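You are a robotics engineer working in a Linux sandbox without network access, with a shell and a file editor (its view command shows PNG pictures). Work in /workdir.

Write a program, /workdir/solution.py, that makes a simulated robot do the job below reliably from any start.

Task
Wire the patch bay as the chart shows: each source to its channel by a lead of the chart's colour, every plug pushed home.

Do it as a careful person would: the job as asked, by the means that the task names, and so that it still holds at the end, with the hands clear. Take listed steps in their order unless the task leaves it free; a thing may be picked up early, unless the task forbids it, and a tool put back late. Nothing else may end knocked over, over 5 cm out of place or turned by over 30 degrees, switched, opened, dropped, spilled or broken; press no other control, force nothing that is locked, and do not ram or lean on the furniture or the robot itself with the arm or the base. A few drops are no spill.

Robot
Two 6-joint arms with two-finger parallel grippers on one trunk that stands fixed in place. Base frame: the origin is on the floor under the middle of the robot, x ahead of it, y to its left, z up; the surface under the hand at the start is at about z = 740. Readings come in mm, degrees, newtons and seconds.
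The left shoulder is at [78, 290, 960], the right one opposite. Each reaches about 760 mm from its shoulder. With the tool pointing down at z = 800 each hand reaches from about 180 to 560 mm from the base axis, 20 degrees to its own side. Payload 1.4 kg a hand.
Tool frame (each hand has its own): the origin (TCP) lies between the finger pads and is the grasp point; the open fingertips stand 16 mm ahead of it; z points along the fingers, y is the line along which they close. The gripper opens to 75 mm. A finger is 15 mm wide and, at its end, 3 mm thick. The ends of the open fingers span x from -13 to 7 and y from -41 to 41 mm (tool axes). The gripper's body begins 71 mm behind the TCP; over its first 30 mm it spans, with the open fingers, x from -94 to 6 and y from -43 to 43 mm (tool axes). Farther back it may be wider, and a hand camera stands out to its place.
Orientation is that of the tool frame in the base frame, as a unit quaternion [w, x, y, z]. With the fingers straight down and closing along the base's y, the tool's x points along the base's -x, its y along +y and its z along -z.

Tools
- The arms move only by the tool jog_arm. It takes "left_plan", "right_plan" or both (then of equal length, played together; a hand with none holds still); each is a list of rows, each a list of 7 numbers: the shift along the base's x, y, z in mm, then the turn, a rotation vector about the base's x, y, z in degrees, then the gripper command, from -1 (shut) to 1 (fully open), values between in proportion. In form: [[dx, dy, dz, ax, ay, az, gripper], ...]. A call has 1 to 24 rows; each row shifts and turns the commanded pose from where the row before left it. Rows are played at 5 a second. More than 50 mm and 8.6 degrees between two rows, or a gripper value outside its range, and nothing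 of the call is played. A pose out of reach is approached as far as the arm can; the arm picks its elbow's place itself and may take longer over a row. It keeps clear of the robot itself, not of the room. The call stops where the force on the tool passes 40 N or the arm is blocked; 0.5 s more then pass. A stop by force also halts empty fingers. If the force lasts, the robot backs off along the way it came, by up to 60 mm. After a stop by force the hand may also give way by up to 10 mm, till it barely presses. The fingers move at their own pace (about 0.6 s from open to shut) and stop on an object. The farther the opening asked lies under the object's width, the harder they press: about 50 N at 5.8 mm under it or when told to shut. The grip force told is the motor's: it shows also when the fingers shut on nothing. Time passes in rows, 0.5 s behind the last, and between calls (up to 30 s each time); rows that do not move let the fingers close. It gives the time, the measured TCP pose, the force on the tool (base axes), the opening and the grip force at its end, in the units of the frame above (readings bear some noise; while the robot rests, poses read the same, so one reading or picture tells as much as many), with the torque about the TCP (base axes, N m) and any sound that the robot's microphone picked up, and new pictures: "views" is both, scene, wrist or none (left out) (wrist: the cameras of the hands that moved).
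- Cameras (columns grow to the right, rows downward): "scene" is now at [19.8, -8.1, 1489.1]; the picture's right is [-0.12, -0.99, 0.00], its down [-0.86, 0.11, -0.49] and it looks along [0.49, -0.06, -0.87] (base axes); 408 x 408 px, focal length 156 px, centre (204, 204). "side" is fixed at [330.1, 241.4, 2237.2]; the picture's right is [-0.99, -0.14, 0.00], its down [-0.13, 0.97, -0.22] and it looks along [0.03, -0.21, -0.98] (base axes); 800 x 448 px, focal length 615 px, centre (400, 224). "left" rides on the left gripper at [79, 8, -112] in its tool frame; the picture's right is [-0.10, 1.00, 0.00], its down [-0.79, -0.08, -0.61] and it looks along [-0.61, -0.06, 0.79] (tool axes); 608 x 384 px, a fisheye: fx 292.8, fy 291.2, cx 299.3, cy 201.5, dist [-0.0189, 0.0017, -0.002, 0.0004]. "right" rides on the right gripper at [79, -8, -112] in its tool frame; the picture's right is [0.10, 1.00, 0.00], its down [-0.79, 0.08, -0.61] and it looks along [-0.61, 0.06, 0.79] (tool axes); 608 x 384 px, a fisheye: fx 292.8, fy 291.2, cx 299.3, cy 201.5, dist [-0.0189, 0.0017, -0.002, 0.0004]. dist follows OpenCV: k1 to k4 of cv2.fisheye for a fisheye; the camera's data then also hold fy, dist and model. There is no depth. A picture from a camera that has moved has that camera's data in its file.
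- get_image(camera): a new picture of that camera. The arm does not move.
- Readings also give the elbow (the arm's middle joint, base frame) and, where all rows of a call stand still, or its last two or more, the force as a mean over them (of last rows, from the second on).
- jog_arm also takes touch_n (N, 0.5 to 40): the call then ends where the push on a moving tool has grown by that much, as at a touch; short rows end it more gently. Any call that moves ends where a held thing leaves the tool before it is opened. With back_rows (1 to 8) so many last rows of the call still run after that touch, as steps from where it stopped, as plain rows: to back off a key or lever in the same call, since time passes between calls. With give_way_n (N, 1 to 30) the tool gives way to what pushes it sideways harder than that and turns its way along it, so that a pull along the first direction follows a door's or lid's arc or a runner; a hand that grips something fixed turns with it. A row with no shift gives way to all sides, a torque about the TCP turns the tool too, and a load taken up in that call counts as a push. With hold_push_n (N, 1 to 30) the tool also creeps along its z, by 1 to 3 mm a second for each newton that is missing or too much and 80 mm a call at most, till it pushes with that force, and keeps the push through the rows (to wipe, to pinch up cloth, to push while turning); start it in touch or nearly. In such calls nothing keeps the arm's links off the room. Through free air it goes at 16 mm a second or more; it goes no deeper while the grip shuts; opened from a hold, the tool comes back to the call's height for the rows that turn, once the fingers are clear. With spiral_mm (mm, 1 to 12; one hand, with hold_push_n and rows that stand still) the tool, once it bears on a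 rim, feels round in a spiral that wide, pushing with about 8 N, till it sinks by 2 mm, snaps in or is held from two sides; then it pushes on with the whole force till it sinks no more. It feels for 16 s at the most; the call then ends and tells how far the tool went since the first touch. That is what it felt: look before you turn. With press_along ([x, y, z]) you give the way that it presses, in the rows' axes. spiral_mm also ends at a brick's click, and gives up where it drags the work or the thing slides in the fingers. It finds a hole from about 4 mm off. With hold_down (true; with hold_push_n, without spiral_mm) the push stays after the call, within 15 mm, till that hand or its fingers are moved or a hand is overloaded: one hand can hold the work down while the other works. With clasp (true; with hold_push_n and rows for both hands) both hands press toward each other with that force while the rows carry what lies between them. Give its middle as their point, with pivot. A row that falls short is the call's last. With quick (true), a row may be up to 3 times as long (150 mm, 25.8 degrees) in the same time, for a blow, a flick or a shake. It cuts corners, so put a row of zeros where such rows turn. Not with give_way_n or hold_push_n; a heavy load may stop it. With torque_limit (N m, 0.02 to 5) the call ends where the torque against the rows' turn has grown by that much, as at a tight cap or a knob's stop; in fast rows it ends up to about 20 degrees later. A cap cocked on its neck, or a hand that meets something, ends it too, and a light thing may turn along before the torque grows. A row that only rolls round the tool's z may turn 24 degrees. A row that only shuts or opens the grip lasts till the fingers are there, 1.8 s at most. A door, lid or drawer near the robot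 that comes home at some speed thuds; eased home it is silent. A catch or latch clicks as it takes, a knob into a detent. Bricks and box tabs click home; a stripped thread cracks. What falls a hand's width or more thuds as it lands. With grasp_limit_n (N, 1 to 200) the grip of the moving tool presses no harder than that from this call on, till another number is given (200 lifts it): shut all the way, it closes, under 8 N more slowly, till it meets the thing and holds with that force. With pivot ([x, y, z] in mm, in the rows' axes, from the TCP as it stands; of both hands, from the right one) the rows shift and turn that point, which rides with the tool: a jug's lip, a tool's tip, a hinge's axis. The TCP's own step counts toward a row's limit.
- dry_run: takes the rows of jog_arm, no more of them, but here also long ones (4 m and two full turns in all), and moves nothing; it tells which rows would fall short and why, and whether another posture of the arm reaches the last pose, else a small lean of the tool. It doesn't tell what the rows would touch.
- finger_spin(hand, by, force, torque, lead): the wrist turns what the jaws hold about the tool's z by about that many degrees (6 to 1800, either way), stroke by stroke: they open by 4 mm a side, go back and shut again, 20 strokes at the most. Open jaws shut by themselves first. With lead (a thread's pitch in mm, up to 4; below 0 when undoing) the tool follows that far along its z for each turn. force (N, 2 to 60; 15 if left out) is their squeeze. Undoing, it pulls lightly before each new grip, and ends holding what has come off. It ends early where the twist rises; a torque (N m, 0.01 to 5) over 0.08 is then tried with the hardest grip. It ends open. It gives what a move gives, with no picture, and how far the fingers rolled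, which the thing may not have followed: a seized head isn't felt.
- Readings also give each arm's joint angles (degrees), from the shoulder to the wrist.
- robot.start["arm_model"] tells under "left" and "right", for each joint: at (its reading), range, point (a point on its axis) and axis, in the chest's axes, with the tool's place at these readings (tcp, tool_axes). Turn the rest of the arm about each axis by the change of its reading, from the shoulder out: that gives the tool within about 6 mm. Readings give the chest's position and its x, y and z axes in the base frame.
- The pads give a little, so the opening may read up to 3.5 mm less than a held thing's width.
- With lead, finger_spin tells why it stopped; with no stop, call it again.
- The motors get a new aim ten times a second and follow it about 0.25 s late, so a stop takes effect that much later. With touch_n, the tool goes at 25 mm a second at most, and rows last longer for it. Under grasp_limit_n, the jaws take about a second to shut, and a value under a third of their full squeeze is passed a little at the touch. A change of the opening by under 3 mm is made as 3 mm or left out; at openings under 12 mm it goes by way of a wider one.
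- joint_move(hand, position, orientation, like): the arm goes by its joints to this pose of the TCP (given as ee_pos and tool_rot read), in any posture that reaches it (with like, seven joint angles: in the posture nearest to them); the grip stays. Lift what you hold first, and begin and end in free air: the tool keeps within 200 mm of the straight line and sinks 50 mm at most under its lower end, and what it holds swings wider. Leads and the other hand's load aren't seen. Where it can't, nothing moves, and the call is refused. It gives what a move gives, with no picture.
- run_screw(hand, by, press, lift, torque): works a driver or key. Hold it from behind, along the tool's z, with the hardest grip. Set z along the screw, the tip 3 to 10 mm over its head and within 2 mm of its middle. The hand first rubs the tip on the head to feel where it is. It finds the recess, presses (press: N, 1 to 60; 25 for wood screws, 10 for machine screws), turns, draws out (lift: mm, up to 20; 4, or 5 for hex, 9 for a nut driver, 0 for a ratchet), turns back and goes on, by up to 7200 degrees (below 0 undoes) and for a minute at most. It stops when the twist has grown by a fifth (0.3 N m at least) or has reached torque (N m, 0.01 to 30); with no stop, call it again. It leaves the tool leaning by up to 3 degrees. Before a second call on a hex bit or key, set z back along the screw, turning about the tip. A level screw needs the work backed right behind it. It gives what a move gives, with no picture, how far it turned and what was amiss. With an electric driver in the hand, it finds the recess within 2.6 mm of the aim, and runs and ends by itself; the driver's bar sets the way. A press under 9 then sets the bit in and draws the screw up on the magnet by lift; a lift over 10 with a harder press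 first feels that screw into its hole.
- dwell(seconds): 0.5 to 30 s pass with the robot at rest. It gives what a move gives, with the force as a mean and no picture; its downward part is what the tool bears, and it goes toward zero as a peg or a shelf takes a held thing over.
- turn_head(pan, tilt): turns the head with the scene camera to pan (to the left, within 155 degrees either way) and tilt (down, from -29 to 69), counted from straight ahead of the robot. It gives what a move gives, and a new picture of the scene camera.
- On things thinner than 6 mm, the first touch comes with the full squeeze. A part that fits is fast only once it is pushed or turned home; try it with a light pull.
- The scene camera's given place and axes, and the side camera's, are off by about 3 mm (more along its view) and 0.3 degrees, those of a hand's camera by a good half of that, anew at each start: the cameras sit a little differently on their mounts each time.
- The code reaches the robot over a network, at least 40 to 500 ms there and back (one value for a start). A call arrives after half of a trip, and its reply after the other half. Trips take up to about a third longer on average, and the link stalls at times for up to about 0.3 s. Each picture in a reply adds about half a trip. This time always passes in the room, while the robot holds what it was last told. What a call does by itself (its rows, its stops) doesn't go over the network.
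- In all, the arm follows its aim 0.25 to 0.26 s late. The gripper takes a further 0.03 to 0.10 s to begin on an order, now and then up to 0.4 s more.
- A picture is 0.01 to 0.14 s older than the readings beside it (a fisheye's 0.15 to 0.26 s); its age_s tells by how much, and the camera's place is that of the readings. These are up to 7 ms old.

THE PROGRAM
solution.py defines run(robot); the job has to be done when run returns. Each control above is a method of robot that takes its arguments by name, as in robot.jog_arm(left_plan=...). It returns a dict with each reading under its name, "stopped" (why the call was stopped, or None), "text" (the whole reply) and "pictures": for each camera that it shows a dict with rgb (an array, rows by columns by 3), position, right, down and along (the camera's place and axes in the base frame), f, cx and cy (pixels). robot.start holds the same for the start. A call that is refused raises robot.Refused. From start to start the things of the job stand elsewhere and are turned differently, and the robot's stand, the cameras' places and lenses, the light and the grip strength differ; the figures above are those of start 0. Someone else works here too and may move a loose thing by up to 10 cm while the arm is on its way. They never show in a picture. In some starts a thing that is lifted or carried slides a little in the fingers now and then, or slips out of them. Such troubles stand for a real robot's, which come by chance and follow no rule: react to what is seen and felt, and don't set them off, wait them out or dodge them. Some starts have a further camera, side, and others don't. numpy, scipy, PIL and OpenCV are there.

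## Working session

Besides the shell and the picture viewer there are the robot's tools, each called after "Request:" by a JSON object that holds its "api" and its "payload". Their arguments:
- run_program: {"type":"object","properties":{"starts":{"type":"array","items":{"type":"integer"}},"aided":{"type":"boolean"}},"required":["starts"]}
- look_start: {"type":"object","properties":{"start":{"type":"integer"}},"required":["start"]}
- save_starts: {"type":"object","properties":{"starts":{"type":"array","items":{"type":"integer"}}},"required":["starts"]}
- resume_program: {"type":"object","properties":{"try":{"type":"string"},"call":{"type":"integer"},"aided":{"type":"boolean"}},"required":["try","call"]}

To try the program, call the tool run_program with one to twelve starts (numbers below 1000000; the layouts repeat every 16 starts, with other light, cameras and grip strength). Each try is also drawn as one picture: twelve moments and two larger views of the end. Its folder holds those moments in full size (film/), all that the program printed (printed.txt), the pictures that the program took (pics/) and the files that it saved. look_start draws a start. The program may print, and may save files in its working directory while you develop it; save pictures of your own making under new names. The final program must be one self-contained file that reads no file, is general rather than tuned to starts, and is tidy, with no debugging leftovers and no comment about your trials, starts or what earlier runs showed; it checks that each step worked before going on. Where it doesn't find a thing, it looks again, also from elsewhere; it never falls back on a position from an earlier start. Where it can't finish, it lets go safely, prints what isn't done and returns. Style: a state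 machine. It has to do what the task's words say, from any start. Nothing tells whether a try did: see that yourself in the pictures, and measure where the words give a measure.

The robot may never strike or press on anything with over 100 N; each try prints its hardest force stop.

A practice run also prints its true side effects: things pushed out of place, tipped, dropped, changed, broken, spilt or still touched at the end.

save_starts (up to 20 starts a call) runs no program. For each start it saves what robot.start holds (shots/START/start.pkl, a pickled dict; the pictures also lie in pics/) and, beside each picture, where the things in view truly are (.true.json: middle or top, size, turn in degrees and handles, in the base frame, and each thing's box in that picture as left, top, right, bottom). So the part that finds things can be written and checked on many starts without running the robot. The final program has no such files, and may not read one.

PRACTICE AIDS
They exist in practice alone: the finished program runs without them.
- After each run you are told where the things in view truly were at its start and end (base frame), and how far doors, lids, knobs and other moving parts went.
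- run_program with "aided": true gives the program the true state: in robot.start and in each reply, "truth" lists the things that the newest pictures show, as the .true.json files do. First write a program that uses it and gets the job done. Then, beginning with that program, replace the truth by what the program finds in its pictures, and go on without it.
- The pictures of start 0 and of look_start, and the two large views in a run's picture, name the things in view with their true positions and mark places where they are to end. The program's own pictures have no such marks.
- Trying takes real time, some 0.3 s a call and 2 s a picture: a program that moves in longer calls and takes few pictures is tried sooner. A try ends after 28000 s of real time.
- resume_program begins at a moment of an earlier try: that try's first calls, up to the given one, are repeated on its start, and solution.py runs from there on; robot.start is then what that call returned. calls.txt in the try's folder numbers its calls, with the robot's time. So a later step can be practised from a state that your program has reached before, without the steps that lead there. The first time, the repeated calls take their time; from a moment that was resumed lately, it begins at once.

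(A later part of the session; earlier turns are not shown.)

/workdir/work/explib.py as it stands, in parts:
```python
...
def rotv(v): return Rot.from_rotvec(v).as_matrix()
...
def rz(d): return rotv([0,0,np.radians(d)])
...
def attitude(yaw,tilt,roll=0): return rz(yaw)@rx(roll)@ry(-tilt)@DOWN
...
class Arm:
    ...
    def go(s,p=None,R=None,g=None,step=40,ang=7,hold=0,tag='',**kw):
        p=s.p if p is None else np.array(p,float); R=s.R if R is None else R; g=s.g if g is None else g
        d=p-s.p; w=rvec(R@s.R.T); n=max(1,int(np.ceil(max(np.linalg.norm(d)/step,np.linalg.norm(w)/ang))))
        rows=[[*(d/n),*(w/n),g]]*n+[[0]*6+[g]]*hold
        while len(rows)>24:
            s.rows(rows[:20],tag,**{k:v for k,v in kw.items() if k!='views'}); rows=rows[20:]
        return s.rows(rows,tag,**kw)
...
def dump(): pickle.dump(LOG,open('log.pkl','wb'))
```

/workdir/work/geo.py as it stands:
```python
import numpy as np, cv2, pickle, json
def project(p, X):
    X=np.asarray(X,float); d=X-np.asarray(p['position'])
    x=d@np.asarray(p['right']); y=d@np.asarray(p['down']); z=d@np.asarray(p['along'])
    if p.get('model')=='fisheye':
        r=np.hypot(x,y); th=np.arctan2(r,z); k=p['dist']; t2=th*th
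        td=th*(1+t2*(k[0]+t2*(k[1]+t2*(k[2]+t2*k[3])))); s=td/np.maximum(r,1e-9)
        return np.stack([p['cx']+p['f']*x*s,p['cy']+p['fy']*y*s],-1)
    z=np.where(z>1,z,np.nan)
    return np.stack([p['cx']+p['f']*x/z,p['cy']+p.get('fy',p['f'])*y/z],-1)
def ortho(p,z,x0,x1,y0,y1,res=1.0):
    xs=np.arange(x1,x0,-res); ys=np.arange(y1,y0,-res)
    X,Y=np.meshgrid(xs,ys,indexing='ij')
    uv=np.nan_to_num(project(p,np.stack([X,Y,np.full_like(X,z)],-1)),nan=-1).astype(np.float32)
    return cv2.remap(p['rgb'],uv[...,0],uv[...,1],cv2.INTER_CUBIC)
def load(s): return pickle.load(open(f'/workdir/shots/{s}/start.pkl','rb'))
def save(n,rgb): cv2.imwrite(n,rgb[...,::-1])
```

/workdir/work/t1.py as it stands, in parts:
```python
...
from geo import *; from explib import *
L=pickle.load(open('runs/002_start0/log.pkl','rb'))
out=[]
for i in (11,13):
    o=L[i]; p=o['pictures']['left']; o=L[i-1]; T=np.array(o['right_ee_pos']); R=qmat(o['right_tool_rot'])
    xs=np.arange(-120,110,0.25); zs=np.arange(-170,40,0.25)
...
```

View /workdir/work/m.png

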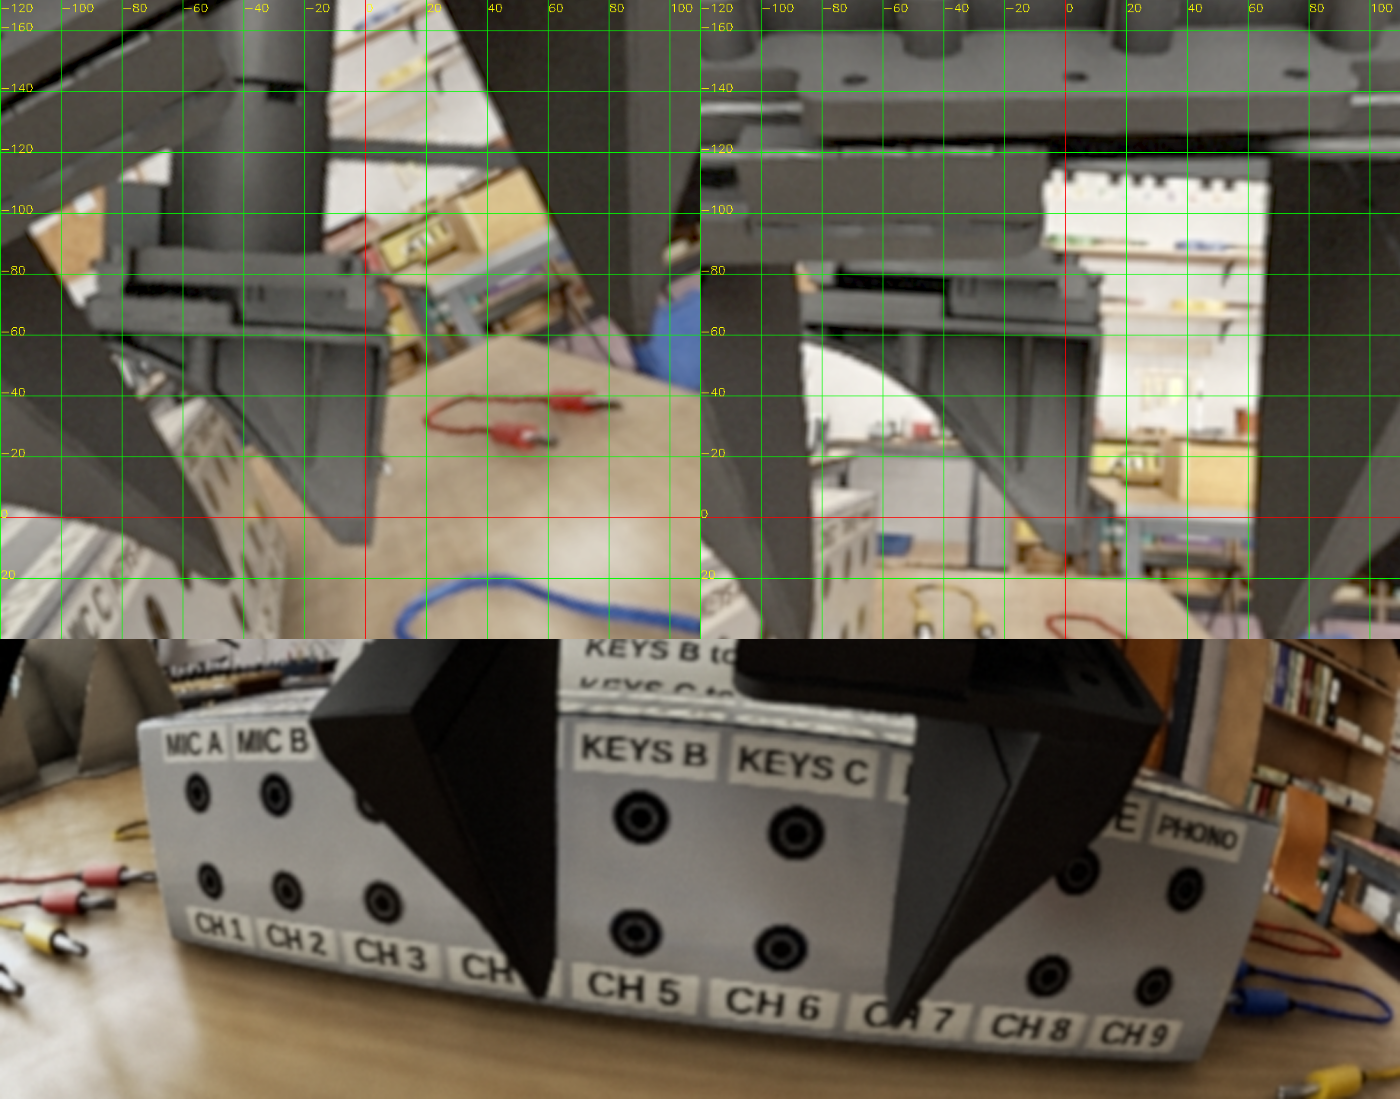

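```bash
cd /workdir; cat >> work/geo.py <<'E'
def rays(p,uv):
    uv=np.asarray(uv,float); x=(uv[...,0]-p['cx'])/p['f']; y=(uv[...,1]-p['cy'])/p.get('fy',p['f'])
    if p.get('model')=='fisheye':
        td=np.hypot(x,y); th=td.copy(); k=p['dist']
        for _ in range(6):
            t2=th*th; th=td/(1+t2*(k[0]+t2*(k[1]+t2*(k[2]+t2*k[3]))))
        s=np.sin(th)/np.maximum(td,1e-9); d=np.stack([x*s,y*s,np.cos(th)],-1)
    else:
        d=np.stack([x,y,np.ones_like(x)],-1); d/=np.linalg.norm(d,axis=-1,keepdims=True)
    return d@np.array([p['right'],p['down'],p['along']])
def blobs(rgb):
    g=rgb.astype(np.float32).mean(2); out=[]
    bg=cv2.morphologyEx(g,cv2.MORPH_CLOSE,cv2.getStructuringElement(cv2.MORPH_ELLIPSE,(27,27)))
    r=g/np.maximum(bg,1)
    n,lab,st,cen=cv2.connectedComponentsWithStats((r<0.6).astype(np.uint8))
    for i in range(1,n):
        x,y,w,h,a=st[i]
        if a<12 or a>700 or max(w,h)>2.5*min(w,h): continue
        m=(lab[y:y+h,x:x+w]==i).astype(np.uint8)
        c,_=cv2.findContours(m,cv2.RETR_EXTERNAL,cv2.CHAIN_APPROX_NONE); m=cv2.drawContours(m,c,-1,1,-1)
        M=cv2.moments(m,True); A=M['m00']; det=(M['mu20']*M['mu02']-M['mu11']**2)/A**2
        if det<=0 or A/(4*np.pi*np.sqrt(det))<0.93: continue
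        out.append((x+M['m10']/A,y+M['m01']/A,np.sqrt(A/np.pi)))
    return np.array(out)
E
cat > work/t2.py <<'E'
import sys; sys.path.insert(0,'work')
from geo import *; from explib import *
from scipy.optimize import least_squares
L=pickle.load(open('runs/002_start0/log.pkl','rb'))
def grid(pitch=44,z0=30,z1=64): return np.array([[0,(4-i)*pitch,z] for z in (z1,z0) for i in range(9)],float)
obs=[]
for i in (1,2,3,4,5,6,7,12):
    p=L[i]['pictures']['right']; B=blobs(p['rgb'])
    best=None
    for x in range(460,520,6):
      for y in range(-110,-40,4):
        for z in range(720,760,4):
          for yaw in (-5,-2,1):
            W=grid()@rz(yaw).T+[x,y,z]; uv=project(p,W)
            d=np.linalg.norm(uv[:,None]-B[None,:,:2],axis=2); s=np.exp(-d.min(1)**2/32).sum()
            if best is None or s>best[0]: best=(s,x,y,z,yaw,d.argmin(1),d.min(1))
    ok=best[6]<8; print(i,best[:5],ok.sum()); obs.append((p,np.where(ok)[0],B[best[5][ok],:2],best[1:5],B[best[5][ok],2]))
def res(v):
    r=[]
    for k,(p,idx,uv,_,_) in enumerate(obs):
        a=v[1+6*k:7+6*k]; W=grid(44,30,v[0])[idx]@rotv(np.radians(a[3:])).T+a[:3]
        r.append((project(p,W)-uv).ravel())
    return np.concatenate(r)
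v=np.r_[64,np.concatenate([[*o[3][:3],0,0,o[3][3]] for o in obs])]
s=least_squares(res,v,loss='soft_l1',f_scale=0.3); print(s.x[0],np.std(s.fun)); print(s.x[1:].reshape(-1,6))
p=obs[6][0]; a=s.x[1:].reshape(-1,6)[6]
ims=[]
for k in (6,1):
    p=obs[k][0]; a=s.x[1:].reshape(-1,6)[k]
    Z,Y=np.meshgrid(np.arange(110,-10,-.25),np.arange(230,-230,-.25),indexing='ij')
    W=np.stack([0*Z,Y,Z],-1)@rotv(np.radians(a[3:])).T+a[:3]; uv=project(p,W).astype(np.float32)
    im=cv2.remap(p['rgb'],uv[...,0],uv[...,1],cv2.INTER_CUBIC)
    for z in range(0,110,10): cv2.line(im,(0,(110-z)*4),(2000,(110-z)*4),(0,255,0),1); cv2.putText(im,str(z),(0,(110-z)*4),0,.5,(255,255,0))
    for y in range(-220,230,20): cv2.line(im,((230-y)*4,0),((230-y)*4,30),(0,255,0),1); cv2.putText(im,str(y),((230-y)*4,15),0,.5,(255,255,0))
    ims.append(im)
save('work/m.png',np.vstack(ims))
E
python3 work/t2.py
```

```text
1 (np.float64(16.066292348117685), 478, -66, 756, -2) 18
2 (np.float64(14.067951657380533), 472, -66, 756, -5) 18
3 (np.float64(14.171498858102767), 478, -66, 752, -2) 18
4 (np.float64(13.300289069249429), 478, -66, 752, -5) 16
5 (np.float64(9.688994298880338), 478, -66, 752, -5) 14
6 (np.float64(8.600534576546185), 478, -74, 752, -2) 14
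7 (np.float64(7.430159388147683), 466, -78, 756, -5) 9
12 (np.float64(7.988097373898709), 478, -70, 752, -5) 12
66.20397429483106 0.4377087035118082
[[479.7 -64.1 753.6   1.9  -0.6  -0.9]
 [477.4 -64.6 753.4   2.1  -0.7  -0.8]
 [475.5 -66.5 751.2   1.8  -0.4  -0.8]
 [477.8 -68.  750.6   2.2  -0.3  -1. ]
 [478.7 -70.2 751.8   2.1  -1.3  -0.9]
 [478.6 -74.3 750.5   1.8  -1.2  -0.7]
 [478.9 -74.7 750.7   1.7  -1.2  -0.8]
 [478.1 -72.1 748.7   2.4  -0.3  -1.2]]
```

View /workdir/work/m.png

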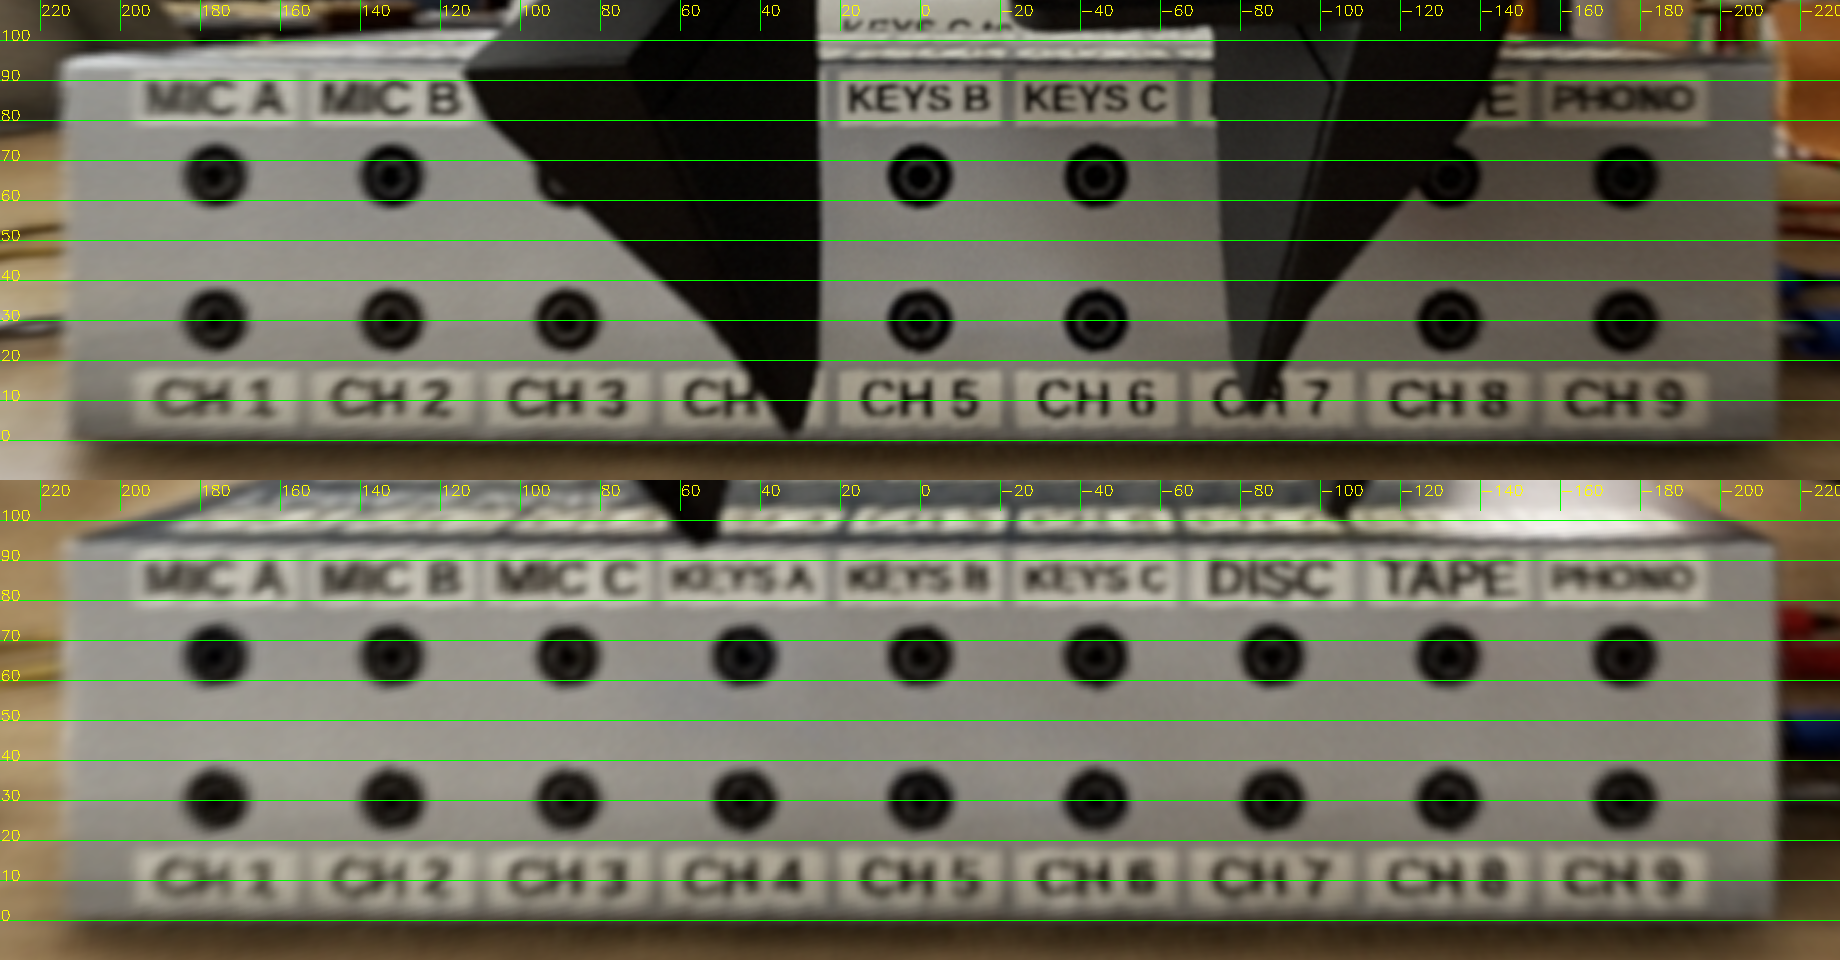

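```bash
cd /workdir; cat > work/e2.py <<'E'
def run(robot):
    L=Arm(robot,'left'); R=Arm(robot,'right')
    rng=np.random.default_rng(1)
    L.go([300,330,980],attitude(0,30),hold=2)
    R.go([330,-100,900],attitude(0,35),g=-0.62,hold=2,views='wrist')
    for d in ([0,4,0],[0,4,0],[0,4,0],[0,4,0],[0,-4,0],[0,-4,0],[0,-4,0],[0,-4,0],[0,0,4],[0,0,4],[0,0,4],[0,0,-4],[0,0,-4],[0,0,-4],[4,0,0],[4,0,0],[4,0,0],[-4,0,0],[-4,0,0],[-4,0,0]):
        R.go(R.p+d,hold=1,views='wrist',tag='small')
    for i in range(26):
        p=np.array([rng.uniform(310,400),rng.uniform(-380,40),rng.uniform(830,920)])
        aim=np.degrees(np.arctan2(-80-p[1],600-p[0]))
        R.go(p,attitude(aim+rng.uniform(-25,25),rng.uniform(15,50),rng.uniform(-15,15)),hold=1,views='wrist',tag='big')
    dump()
E
cat work/explib.py work/e2.py > solution.py
```

```text
(no output)
```

Request:
{"api": "run_program", "payload": {"starts": [0,6,11]}}

```text
start 0: the program ran to its end; ended at 85 s after 48 calls; force stops 0; side effects: none; picture: runs/003_start0/film.png
truly, at the start (base frame, mm): red patch lead middle [504.0, 341.0, 743.0]; red patch plug middle [540.0, 241.0, 747.0], turned 129.0 degrees; red patch plug middle [501.0, 234.0, 747.0], turned 145.0 degrees; red patch lead middle [337.0, -376.0, 743.0]; red patch plug middle [333.0, -269.0, 747.0], turned 132.0 degrees; red patch plug middle [294.0, -278.0, 747.0], turned 159.0 degrees; red patch lead middle [636.0, -510.0, 743.0]; red patch plug middle [659.0, -406.0, 747.0], turned 117.0 degrees; red patch plug middle [620.0, -404.0, 747.0], turned 144.0 degrees; blue patch lead middle [337.0, 304.0, 743.0]; blue patch plug middle [335.0, 197.0, 747.0], turned 0.0 degrees; blue patch plug middle [296.0, 205.0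, 747.0], turned 110.0 degrees; blue patch lead middle [541.0, -471.0, 743.0]; blue patch plug middle [562.0, -367.0, 747.0], turned 15.0 degrees; blue patch plug middle [522.0, -366.0, 747.0], turned 108.0 degrees; blue patch lead middle [392.0, -82.0, 743.0]
truly, at the end (base frame, mm): red patch lead middle [504.0, 341.0, 743.0]; red patch plug middle [540.0, 241.0, 747.0], turned 129.0 degrees; red patch plug middle [501.0, 234.0, 747.0], turned 145.0 degrees; red patch lead middle [337.0, -376.0, 743.0]; red patch plug middle [333.0, -269.0, 747.0], turned 132.0 degrees; red patch plug middle [294.0, -278.0, 747.0], turned 159.0 degrees; red patch lead middle [636.0, -510.0, 743.0]; red patch plug middle [659.0, -406.0, 747.0], turned 117.0 degrees; red patch plug middle [620.0, -404.0, 747.0], turned 144.0 degrees; blue patch lead middle [337.0, 304.0, 743.0]; blue patch plug middle [335.0, 197.0, 747.0], turned 0.0 degrees; blue patch plug middle [296.0, 205.0, 747.0], turned 110.0 degrees; blue patch lead middle [541.0, -471.0, 743.0]; blue patch plug middle [562.0, -367.0, 747.0], turned 15.0 degrees; blue patch plug middle [522.0, -366.0, 747.0], turned 108.0 degrees; blue patch lead middle [392.0, -82.0, 743.0]
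.6 0.1 None 3.0s
28 right big t 44.2 cmd [ 313.6 -158.   871.3] err [-3.7 -0.6 -0.8] [0.2 0.3 1.1] F [-1.8, -2.7, 0.0] w 14.6 0.1 None 2.8s
29 right big t 46.6 cmd [ 363.4 -270.8  905.6] err [-2.5 -0.1 -1.4] [-0.6 -0.2 -1.1] F [-4.1, 2.3, -1.2] w 14.6 0.0 None 2.3s
30 right big t 48.8 cmd [323.3 -35.8 891.5] err [-2.7  0.8  0.5] [ 0.7 -0.1  1. ] F [-3.2, -3.1, -1.0] w 14.6 0.0 None 2.3s
31 right big t 51.6 cmd [ 327.2 -345.7  907. ] err [-4.3 -0.3 -2.6] [-0.8  0.6 -1.2] F [-2.5, 3.8, -0.9] w 14.6 0.0 None 2.6s
32 right big t 52.8 cmd [ 334.7 -377.   888.1] err [-0.2  2.9  4.9] [ 0.6 -0.1 -0.1] F [1.4, -0.8, 1.9] w 14.6 0.2 None 1.6s
33 right big t 55.1 cmd [ 329.4 -111.5  902.5] err [-3.5  1.1 -1.1] [ 1.  -0.2  1.1] F [-3.4, -3.5, -1.5] w 14.6 0.0 None 2.2s
34 right big t 57.1 cmd [ 390.5 -202.5  883.1] err [-3.7 -1.6 -5. ] [-1.4  0.9  0.1] F [3.4, 0.8, 0.3] w 14.6 0.0 None 2.1s
35 right big t 59.5 cmd [384.4  -8.1 889.4] err [-3.   3.7  1.5] [1.5 0.6 0.7] F [-2.9, -5.6, -0.7] w 14.6 0.0 None 2.2s
36 right big t 62.5 cmd [ 384.8 -353.7  904.3] err [-5.8 -0.5 -1.9] [-0.5 -0.3 -1.4] F [-4.4, 1.7, -1.2] w 14.6 0.1 None 2.8s
37 right big t 64.1 cmd [ 372.2 -305.   865.7] err [-1.1  1.1  4.2] [-0.  -0.7  0.9] F [0.1, -0.7, 1.6] w 14.6 0.0 None 1.8s
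38 right big t 66.1 cmd [ 319.5 -114.1  864.2] err [-3.7  0.8  1.5] [0.1 0.5 1. ] F [-0.1, -1.1, 2.2] w 14.6 0.0 None 2.1s
39 right big t 67.6 cmd [ 388.1 -114.5  902.9] err [-3.8  4.7  1.5] [ 1.2 -0.5  1.3] F [-3.6, -1.5, -0.8] w 14.6 0.0 None 1.7s
40 right big t 69.6 cmd [ 399.7 -277.8  853.1] err [-3.5 -1.  -1.3] [-0.7 -0.4 -1.4] F [-4.0, -0.5, -0.4] w 14.6 0.0 None 2.0s
41 right big t 71.4 cmd [ 372.8 -326.   863.9] err [-3.6  0.3 -3.9] [-0.1  1.4 -0.8] F [3.8, -1.7, -0.1] w 14.6 0.1 None 1.9s
42 right big t 74.3 cmd [362.8 -27.3 895.4] err [-4.6  2.6  1.9] [1.  0.2 1.1] F [-2.6, -4.8, -1.8] w 14.6 0.1 None 2.7s
43 right big t 76.7 cmd [ 319.9 -294.6  855.5] err [ 3.3 -1.3  2.1] [-0.9 -0.7 -1.5] F [0.1, -0.2, 0.3] w 14.6 0.1 None 2.3s
44 right big t 79.1 cmd [397.5 -54.6 901.2] err [-7.3 -1.7  1.1] [0.1 0.3 1. ] F [-2.9, -3.3, 0.2] w 14.6 0.0 None 2.3s
45 right big t 81.1 cmd [ 372.1 -169.9  836.9] err [0.5 8.4 6.5] [ 1.8 -1.  -0. ] F [0.1, 1.4, 1.2] w 14.6 0.1 None 2.0s
46 right big t 82.8 cmd [355.5 -50.3 856.6] err [-3.2  2.1  1.2] [1.1 0.1 1. ] F [-1.8, -4.0, 0.3] w 14.6 0.0 None 1.9s
47 right big t 85.2 cmd [ 396.8 -211.3  856.6] err [-3.1 -1.4 -0.3] [-0.8 -0.8 -1.1] F [-4.7, 0.7, -0.5] w 14.6 0.1 None 2.4s

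start 6: the program ran to its end; ended at 95 s after 48 calls; force stops 0; side effects: none; picture: runs/003_start6/film.png
truly, at the start (base frame, mm): red patch lead middle [575.0, 193.0, 743.0]; red patch plug middle [595.0, 88.0, 747.0], turned 130.0 degrees; red patch plug middle [555.0, 88.0, 747.0], turned 128.0 degrees; red patch lead middle [440.0, -463.0, 743.0]; red patch plug middle [433.0, -354.0, 747.0], turned 34.0 degrees; red patch plug middle [395.0, -368.0, 747.0], turned -175.0 degrees; red patch lead middle [634.0, -577.0, 745.0]; red patch plug middle [704.0, -496.0, 747.0], turned 148.0 degrees; red patch plug middle [684.0, -486.0, 747.0], turned 142.0 degrees; blue patch lead middle [380.0, 142.0, 743.0]; blue patch plug middle [412.0, 40.0, 747.0], turned 18.0 degrees; blue patch plug middle [372.0, 35.0, 747.0], turned 128.0 degrees; blue patch lead middle [579.0, -607.0, 745.0]; blue patch plug middle [593.0, -505.0, 747.0], turned 5.0 degrees; blue patch plug middle [559.0, -499.0, 747.0], turned 1.0 degrees; blue patch lead middle [457.0, -175.0, 743.0]
truly, at the end (base frame, mm): red patch lead middle [575.0, 193.0, 743.0]; red patch plug middle [595.0, 88.0, 747.0], turned 130.0 degrees; red patch plug middle [555.0, 88.0, 747.0], turned 128.0 degrees; red patch lead middle [440.0, -463.0, 743.0]; red patch plug middle [433.0, -354.0, 747.0], turned 34.0 degrees; red patch plug middle [395.0, -368.0, 747.0], turned -175.0 degrees; red patch lead middle [634.0, -577.0, 745.0]; red patch plug middle [704.0, -496.0, 747.0], turned 148.0 degrees; red patch plug middle [684.0, -486.0, 747.0], turned 142.0 degrees; blue patch lead middle [380.0, 142.0, 743.0]; blue patch plug middle [412.0, 40.0, 747.0], turned 18.0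 degrees; blue patch plug middle [372.0, 35.0, 747.0], turned 128.0 degrees; blue patch lead middle [579.0, -607.0, 745.0]; blue patch plug middle [593.0, -505.0, 747.0], turned 5.0 degrees; blue patch plug middle [559.0, -499.0, 747.0], turned 1.0 degrees; blue patch lead middle [457.0, -175.0, 743.0]
0.0 None 2.8s
28 right big t 50.0 cmd [ 313.6 -158.   871.3] err [-6.1 -0.5 -3.6] [0.3 0.8 1.3] F [-2.2, -2.5, -0.2] w 14.0 0.1 None 2.8s
29 right big t 52.8 cmd [ 363.4 -270.8  905.6] err [-2.5 -1.2 -0.7] [-0.7 -0.1 -1. ] F [-4.7, 1.1, -0.3] w 14.0 0.3 None 2.5s
30 right big t 55.3 cmd [323.3 -35.8 891.5] err [-3.2  1.6  1.1] [0.8 0.  1.3] F [-3.8, -2.7, -1.4] w 14.0 0.2 None 2.5s
31 right big t 58.2 cmd [ 327.2 -345.7  907. ] err [-5.4 -2.1 -1.6] [-1.1  0.9 -1.4] F [-1.9, 2.8, -0.9] w 14.0 0.2 None 2.6s
32 right big t 59.6 cmd [ 334.7 -377.   888.1] err [-2.4  2.1  5.2] [ 0.4  0.1 -0.2] F [-0.7, 0.9, 2.1] w 14.0 0.0 None 1.7s
33 right big t 62.1 cmd [ 329.4 -111.5  902.5] err [-3.8  2.3 -0.7] [ 0.7 -0.4  1.3] F [-3.2, -3.0, -0.8] w 14.0 0.0 None 2.4s
34 right big t 64.2 cmd [ 390.5 -202.5  883.1] err [-5.1 -2.4 -5.3] [-1.4  1.4 -0.2] F [3.8, 1.8, -0.3] w 14.0 0.1 None 2.2s
35 right big t 66.8 cmd [384.4  -8.1 889.4] err [-5.5  3.2  0.9] [1.5 0.7 0.7] F [-3.0, -6.9, -0.9] w 14.0 0.1 None 2.4s
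36 right big t 70.0 cmd [ 384.8 -353.7  904.3] err [-2.4 -2.5 -2.6] [-0.5 -0.3 -1.7] F [-3.5, 0.4, -1.7] w 14.0 0.0 None 2.7s
37 right big t 71.7 cmd [ 372.2 -305.   865.7] err [1.1 0.1 5.4] [ 0.4 -0.6  1. ] F [0.5, -0.9, 1.8] w 14.0 0.0 None 2.0s
38 right big t 73.8 cmd [ 319.5 -114.1  864.2] err [-7.8 -0.3 -1.5] [-0.2  1.   1.2] F [-1.9, -2.2, 0.3] w 14.0 0.1 None 2.1s
39 right big t 75.7 cmd [ 388.1 -114.5  902.9] err [-5.9  4.2  0.1] [ 0.8 -0.1  1.1] F [-3.5, -3.0, -1.3] w 14.0 0.1 None 1.9s
40 right big t 77.8 cmd [ 399.7 -277.8  853.1] err [-3.  -3.3 -2.4] [-0.7 -0.1 -1.6] F [-3.9, 1.1, -1.1] w 14.0 0.1 None 2.1s
41 right big t 79.8 cmd [ 372.8 -326.   863.9] err [-3.5 -1.4 -4.8] [-0.2  1.8 -1. ] F [4.2, -0.1, -0.2] w 14.0 0.0 None 2.0s
42 right big t 83.0 cmd [362.8 -27.3 895.4] err [-5.2  3.3  1.5] [1.1 0.5 0.9] F [-3.1, -4.8, -0.7] w 14.0 0.0 None 2.8s
43 right big t 85.6 cmd [ 319.9 -294.6  855.5] err [ 3.3 -1.2  3.5] [-0.8 -0.4 -1.7] F [2.8, 0.1, -0.2] w 14.0 0.0 None 2.5s
44 right big t 88.1 cmd [397.5 -54.6 901.2] err [-8.2  0.5 -0.7] [0.  0.6 1.4] F [-4.3, -2.6, -0.9] w 14.0 0.1 None 2.3s
45 right big t 90.2 cmd [ 372.1 -169.9  836.9] err [-1.5  6.6  5.2] [ 1.7 -0.7 -0.3] F [0.3, 0.3, 1.1] w 14.0 0.0 None 2.1s
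46 right big t 92.3 cmd [355.5 -50.3 856.6] err [-5.6  4.3 -1. ] [1.1 0.5 1. ] F [-1.9, -3.4, -0.2] w 14.0 0.2 None 2.0s
47 right big t 94.8 cmd [ 396.8 -211.3  856.6] err [-3.  -3.4 -0.1] [-0.9 -0.6 -1.3] F [-4.4, -0.3, 0.0] w 14.0 0.1 None 2.3s

start 11: the program ran to its end; ended at 80 s after 48 calls; force stops 0; side effects: none; picture: runs/003_start11/film.png
truly, at the start (base frame, mm): red patch lead middle [541.0, 205.0, 743.0]; red patch plug middle [551.0, 99.0, 747.0], turned 115.0 degrees; red patch plug middle [511.0, 102.0, 747.0], turned 131.0 degrees; red patch lead middle [293.0, -464.0, 743.0]; red patch plug middle [354.0, -376.0, 747.0], turned 95.0 degrees; red patch plug middle [317.0, -360.0, 747.0], turned 121.0 degrees; red patch lead middle [681.0, -596.0, 743.0]; red patch plug middle [686.0, -489.0, 747.0], turned 127.0 degrees; red patch plug middle [647.0, -494.0, 747.0], turned 154.0 degrees; blue patch lead middle [382.0, 93.0, 747.0]; blue patch plug middle [384.0, -15.0, 747.0], turned 169.0 degrees; blue patch plug middle [345.0, -8.0, 747.0], turned 169.0 degrees; blue patch lead middle [549.0, -599.0, 743.0]; blue patch plug middle [566.0, -493.0, 747.0], turned 17.0 degrees; blue patch plug middle [526.0, -494.0, 747.0], turned 111.0 degrees; blue patch lead middle [395.0, -231.0, 743.0]
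truly, at the end (base frame, mm): red patch lead middle [541.0, 205.0, 743.0]; red patch plug middle [551.0, 99.0, 747.0], turned 115.0 degrees; red patch plug middle [511.0, 102.0, 747.0], turned 131.0 degrees; red patch lead middle [293.0, -464.0, 743.0]; red patch plug middle [354.0, -376.0, 747.0], turned 95.0 degrees; red patch plug middle [317.0, -360.0, 747.0], turned 121.0 degrees; red patch lead middle [681.0, -596.0, 743.0]; red patch plug middle [686.0, -489.0, 747.0], turned 127.0 degrees; red patch plug middle [647.0, -494.0, 747.0], turned 154.0 degrees; blue patch lead middle [382.0, 93.0, 747.0]; blue patch plug middle [384.0, -15.0, 747.0], turned 169.0 degrees; blue patch plug middle [345.0, -8.0, 747.0], turned 169.0 degrees; blue patch lead middle [549.0, -599.0, 743.0]; blue patch plug middle [566.0, -493.0, 747.0], turned 17.0 degrees; blue patch plug middle [526.0, -494.0, 747.0], turned 111.0 degrees; blue patch lead middle [395.0, -231.0, 743.0]
e 2.8s
28 right big t 40.7 cmd [ 313.6 -158.   871.3] err [-5.6 -0.9 -3.2] [-0.1  0.6  1.6] F [-1.4, -1.9, -1.5] w 13.8 0.0 None 2.6s
29 right big t 42.9 cmd [ 363.4 -270.8  905.6] err [-1.1 -1.8 -1.1] [-0.6 -0.4 -1.3] F [-4.1, 1.9, -1.5] w 13.8 0.0 None 2.2s
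30 right big t 45.0 cmd [323.3 -35.8 891.5] err [-3.5  2.2  2.3] [ 0.7 -0.1  1.6] F [-2.7, -3.3, -1.5] w 13.8 0.0 None 2.2s
31 right big t 47.6 cmd [ 327.2 -345.7  907. ] err [-3.7 -2.4 -2.6] [-0.9  0.7 -1.3] F [-2.7, 3.4, -0.5] w 13.8 0.0 None 2.6s
32 right big t 48.7 cmd [ 334.7 -377.   888.1] err [-0.3  2.1  6.2] [ 0.4  0.1 -0.2] F [1.0, 0.3, 1.5] w 13.8 0.1 None 1.5s
33 right big t 50.9 cmd [ 329.4 -111.5  902.5] err [-2.8  1.1  0. ] [ 0.8 -0.3  1.3] F [-4.4, -3.6, -1.6] w 13.8 0.1 None 2.3s
34 right big t 52.8 cmd [ 390.5 -202.5  883.1] err [-2.7 -2.6 -5.1] [-1.3  1.4  0.4] F [3.6, 0.7, -0.3] w 13.8 0.2 None 2.1s
35 right big t 55.2 cmd [384.4  -8.1 889.4] err [-4.9  0.7  3.3] [0.9 0.7 0.5] F [-4.0, -6.5, -0.5] w 13.8 0.1 None 2.4s
36 right big t 58.2 cmd [ 384.8 -353.7  904.3] err [-4.1 -2.7 -1.2] [-0.6 -0.6 -1.2] F [-4.1, 1.8, -0.9] w 13.8 0.0 None 2.6s
37 right big t 59.7 cmd [ 372.2 -305.   865.7] err [-1.1  0.7  5.5] [ 0.2 -0.6  1.4] F [-0.2, 0.4, 2.6] w 13.8 0.1 None 1.7s
38 right big t 61.5 cmd [ 319.5 -114.1  864.2] err [-7.  -0.5 -1.4] [-0.2  1.1  1.4] F [-1.5, -1.6, 1.4] w 13.8 0.1 None 1.9s
39 right big t 63.0 cmd [ 388.1 -114.5  902.9] err [-1.6  3.8  2. ] [ 1.2 -0.5  1.3] F [-2.3, -2.6, -0.4] w 13.8 0.0 None 1.7s
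40 right big t 64.8 cmd [ 399.7 -277.8  853.1] err [-3.8 -3.  -1.8] [-0.6 -0.2 -1.3] F [-4.1, 0.1, 0.0] w 13.8 0.1 None 1.9s
41 right big t 66.5 cmd [ 372.8 -326.   863.9] err [-3.4 -0.9 -3.9] [-0.3  1.7 -1.1] F [2.6, -1.4, 0.6] w 13.8 0.0 None 1.9s
42 right big t 69.3 cmd [362.8 -27.3 895.4] err [-3.3  3.2  2.6] [1.3 0.3 1.4] F [-3.8, -4.5, -0.9] w 13.8 0.0 None 2.7s
43 right big t 71.6 cmd [ 319.9 -294.6  855.5] err [ 2.8 -2.1  1.3] [-0.8 -0.4 -1.6] F [2.2, 0.6, -0.9] w 13.8 0.0 None 2.2s
44 right big t 73.8 cmd [397.5 -54.6 901.2] err [-7.5 -0.9  0.1] [-0.   0.4  1.5] F [-3.6, -3.1, -0.1] w 13.8 0.0 None 2.2s
45 right big t 75.7 cmd [ 372.1 -169.9  836.9] err [1.9 8.4 6.5] [ 1.6 -1.1 -0.2] F [-1.0, 0.8, 1.2] w 13.8 0.0 None 1.9s
46 right big t 77.3 cmd [355.5 -50.3 856.6] err [-3.   4.5  2.2] [1.1 0.  1.6] F [-2.3, -2.7, 0.3] w 13.8 0.1 None 1.7s
47 right big t 79.6 cmd [ 396.8 -211.3  856.6] err [-1.6 -2.1  1. ] [-0.7 -0.8 -1. ] F [-4.0, -0.2, -0.8] w 13.8 0.0 None 2.3s
```

```bash
cd /workdir; ls runs
```

```text
002_start0
003_start0
003_start11
003_start6
```

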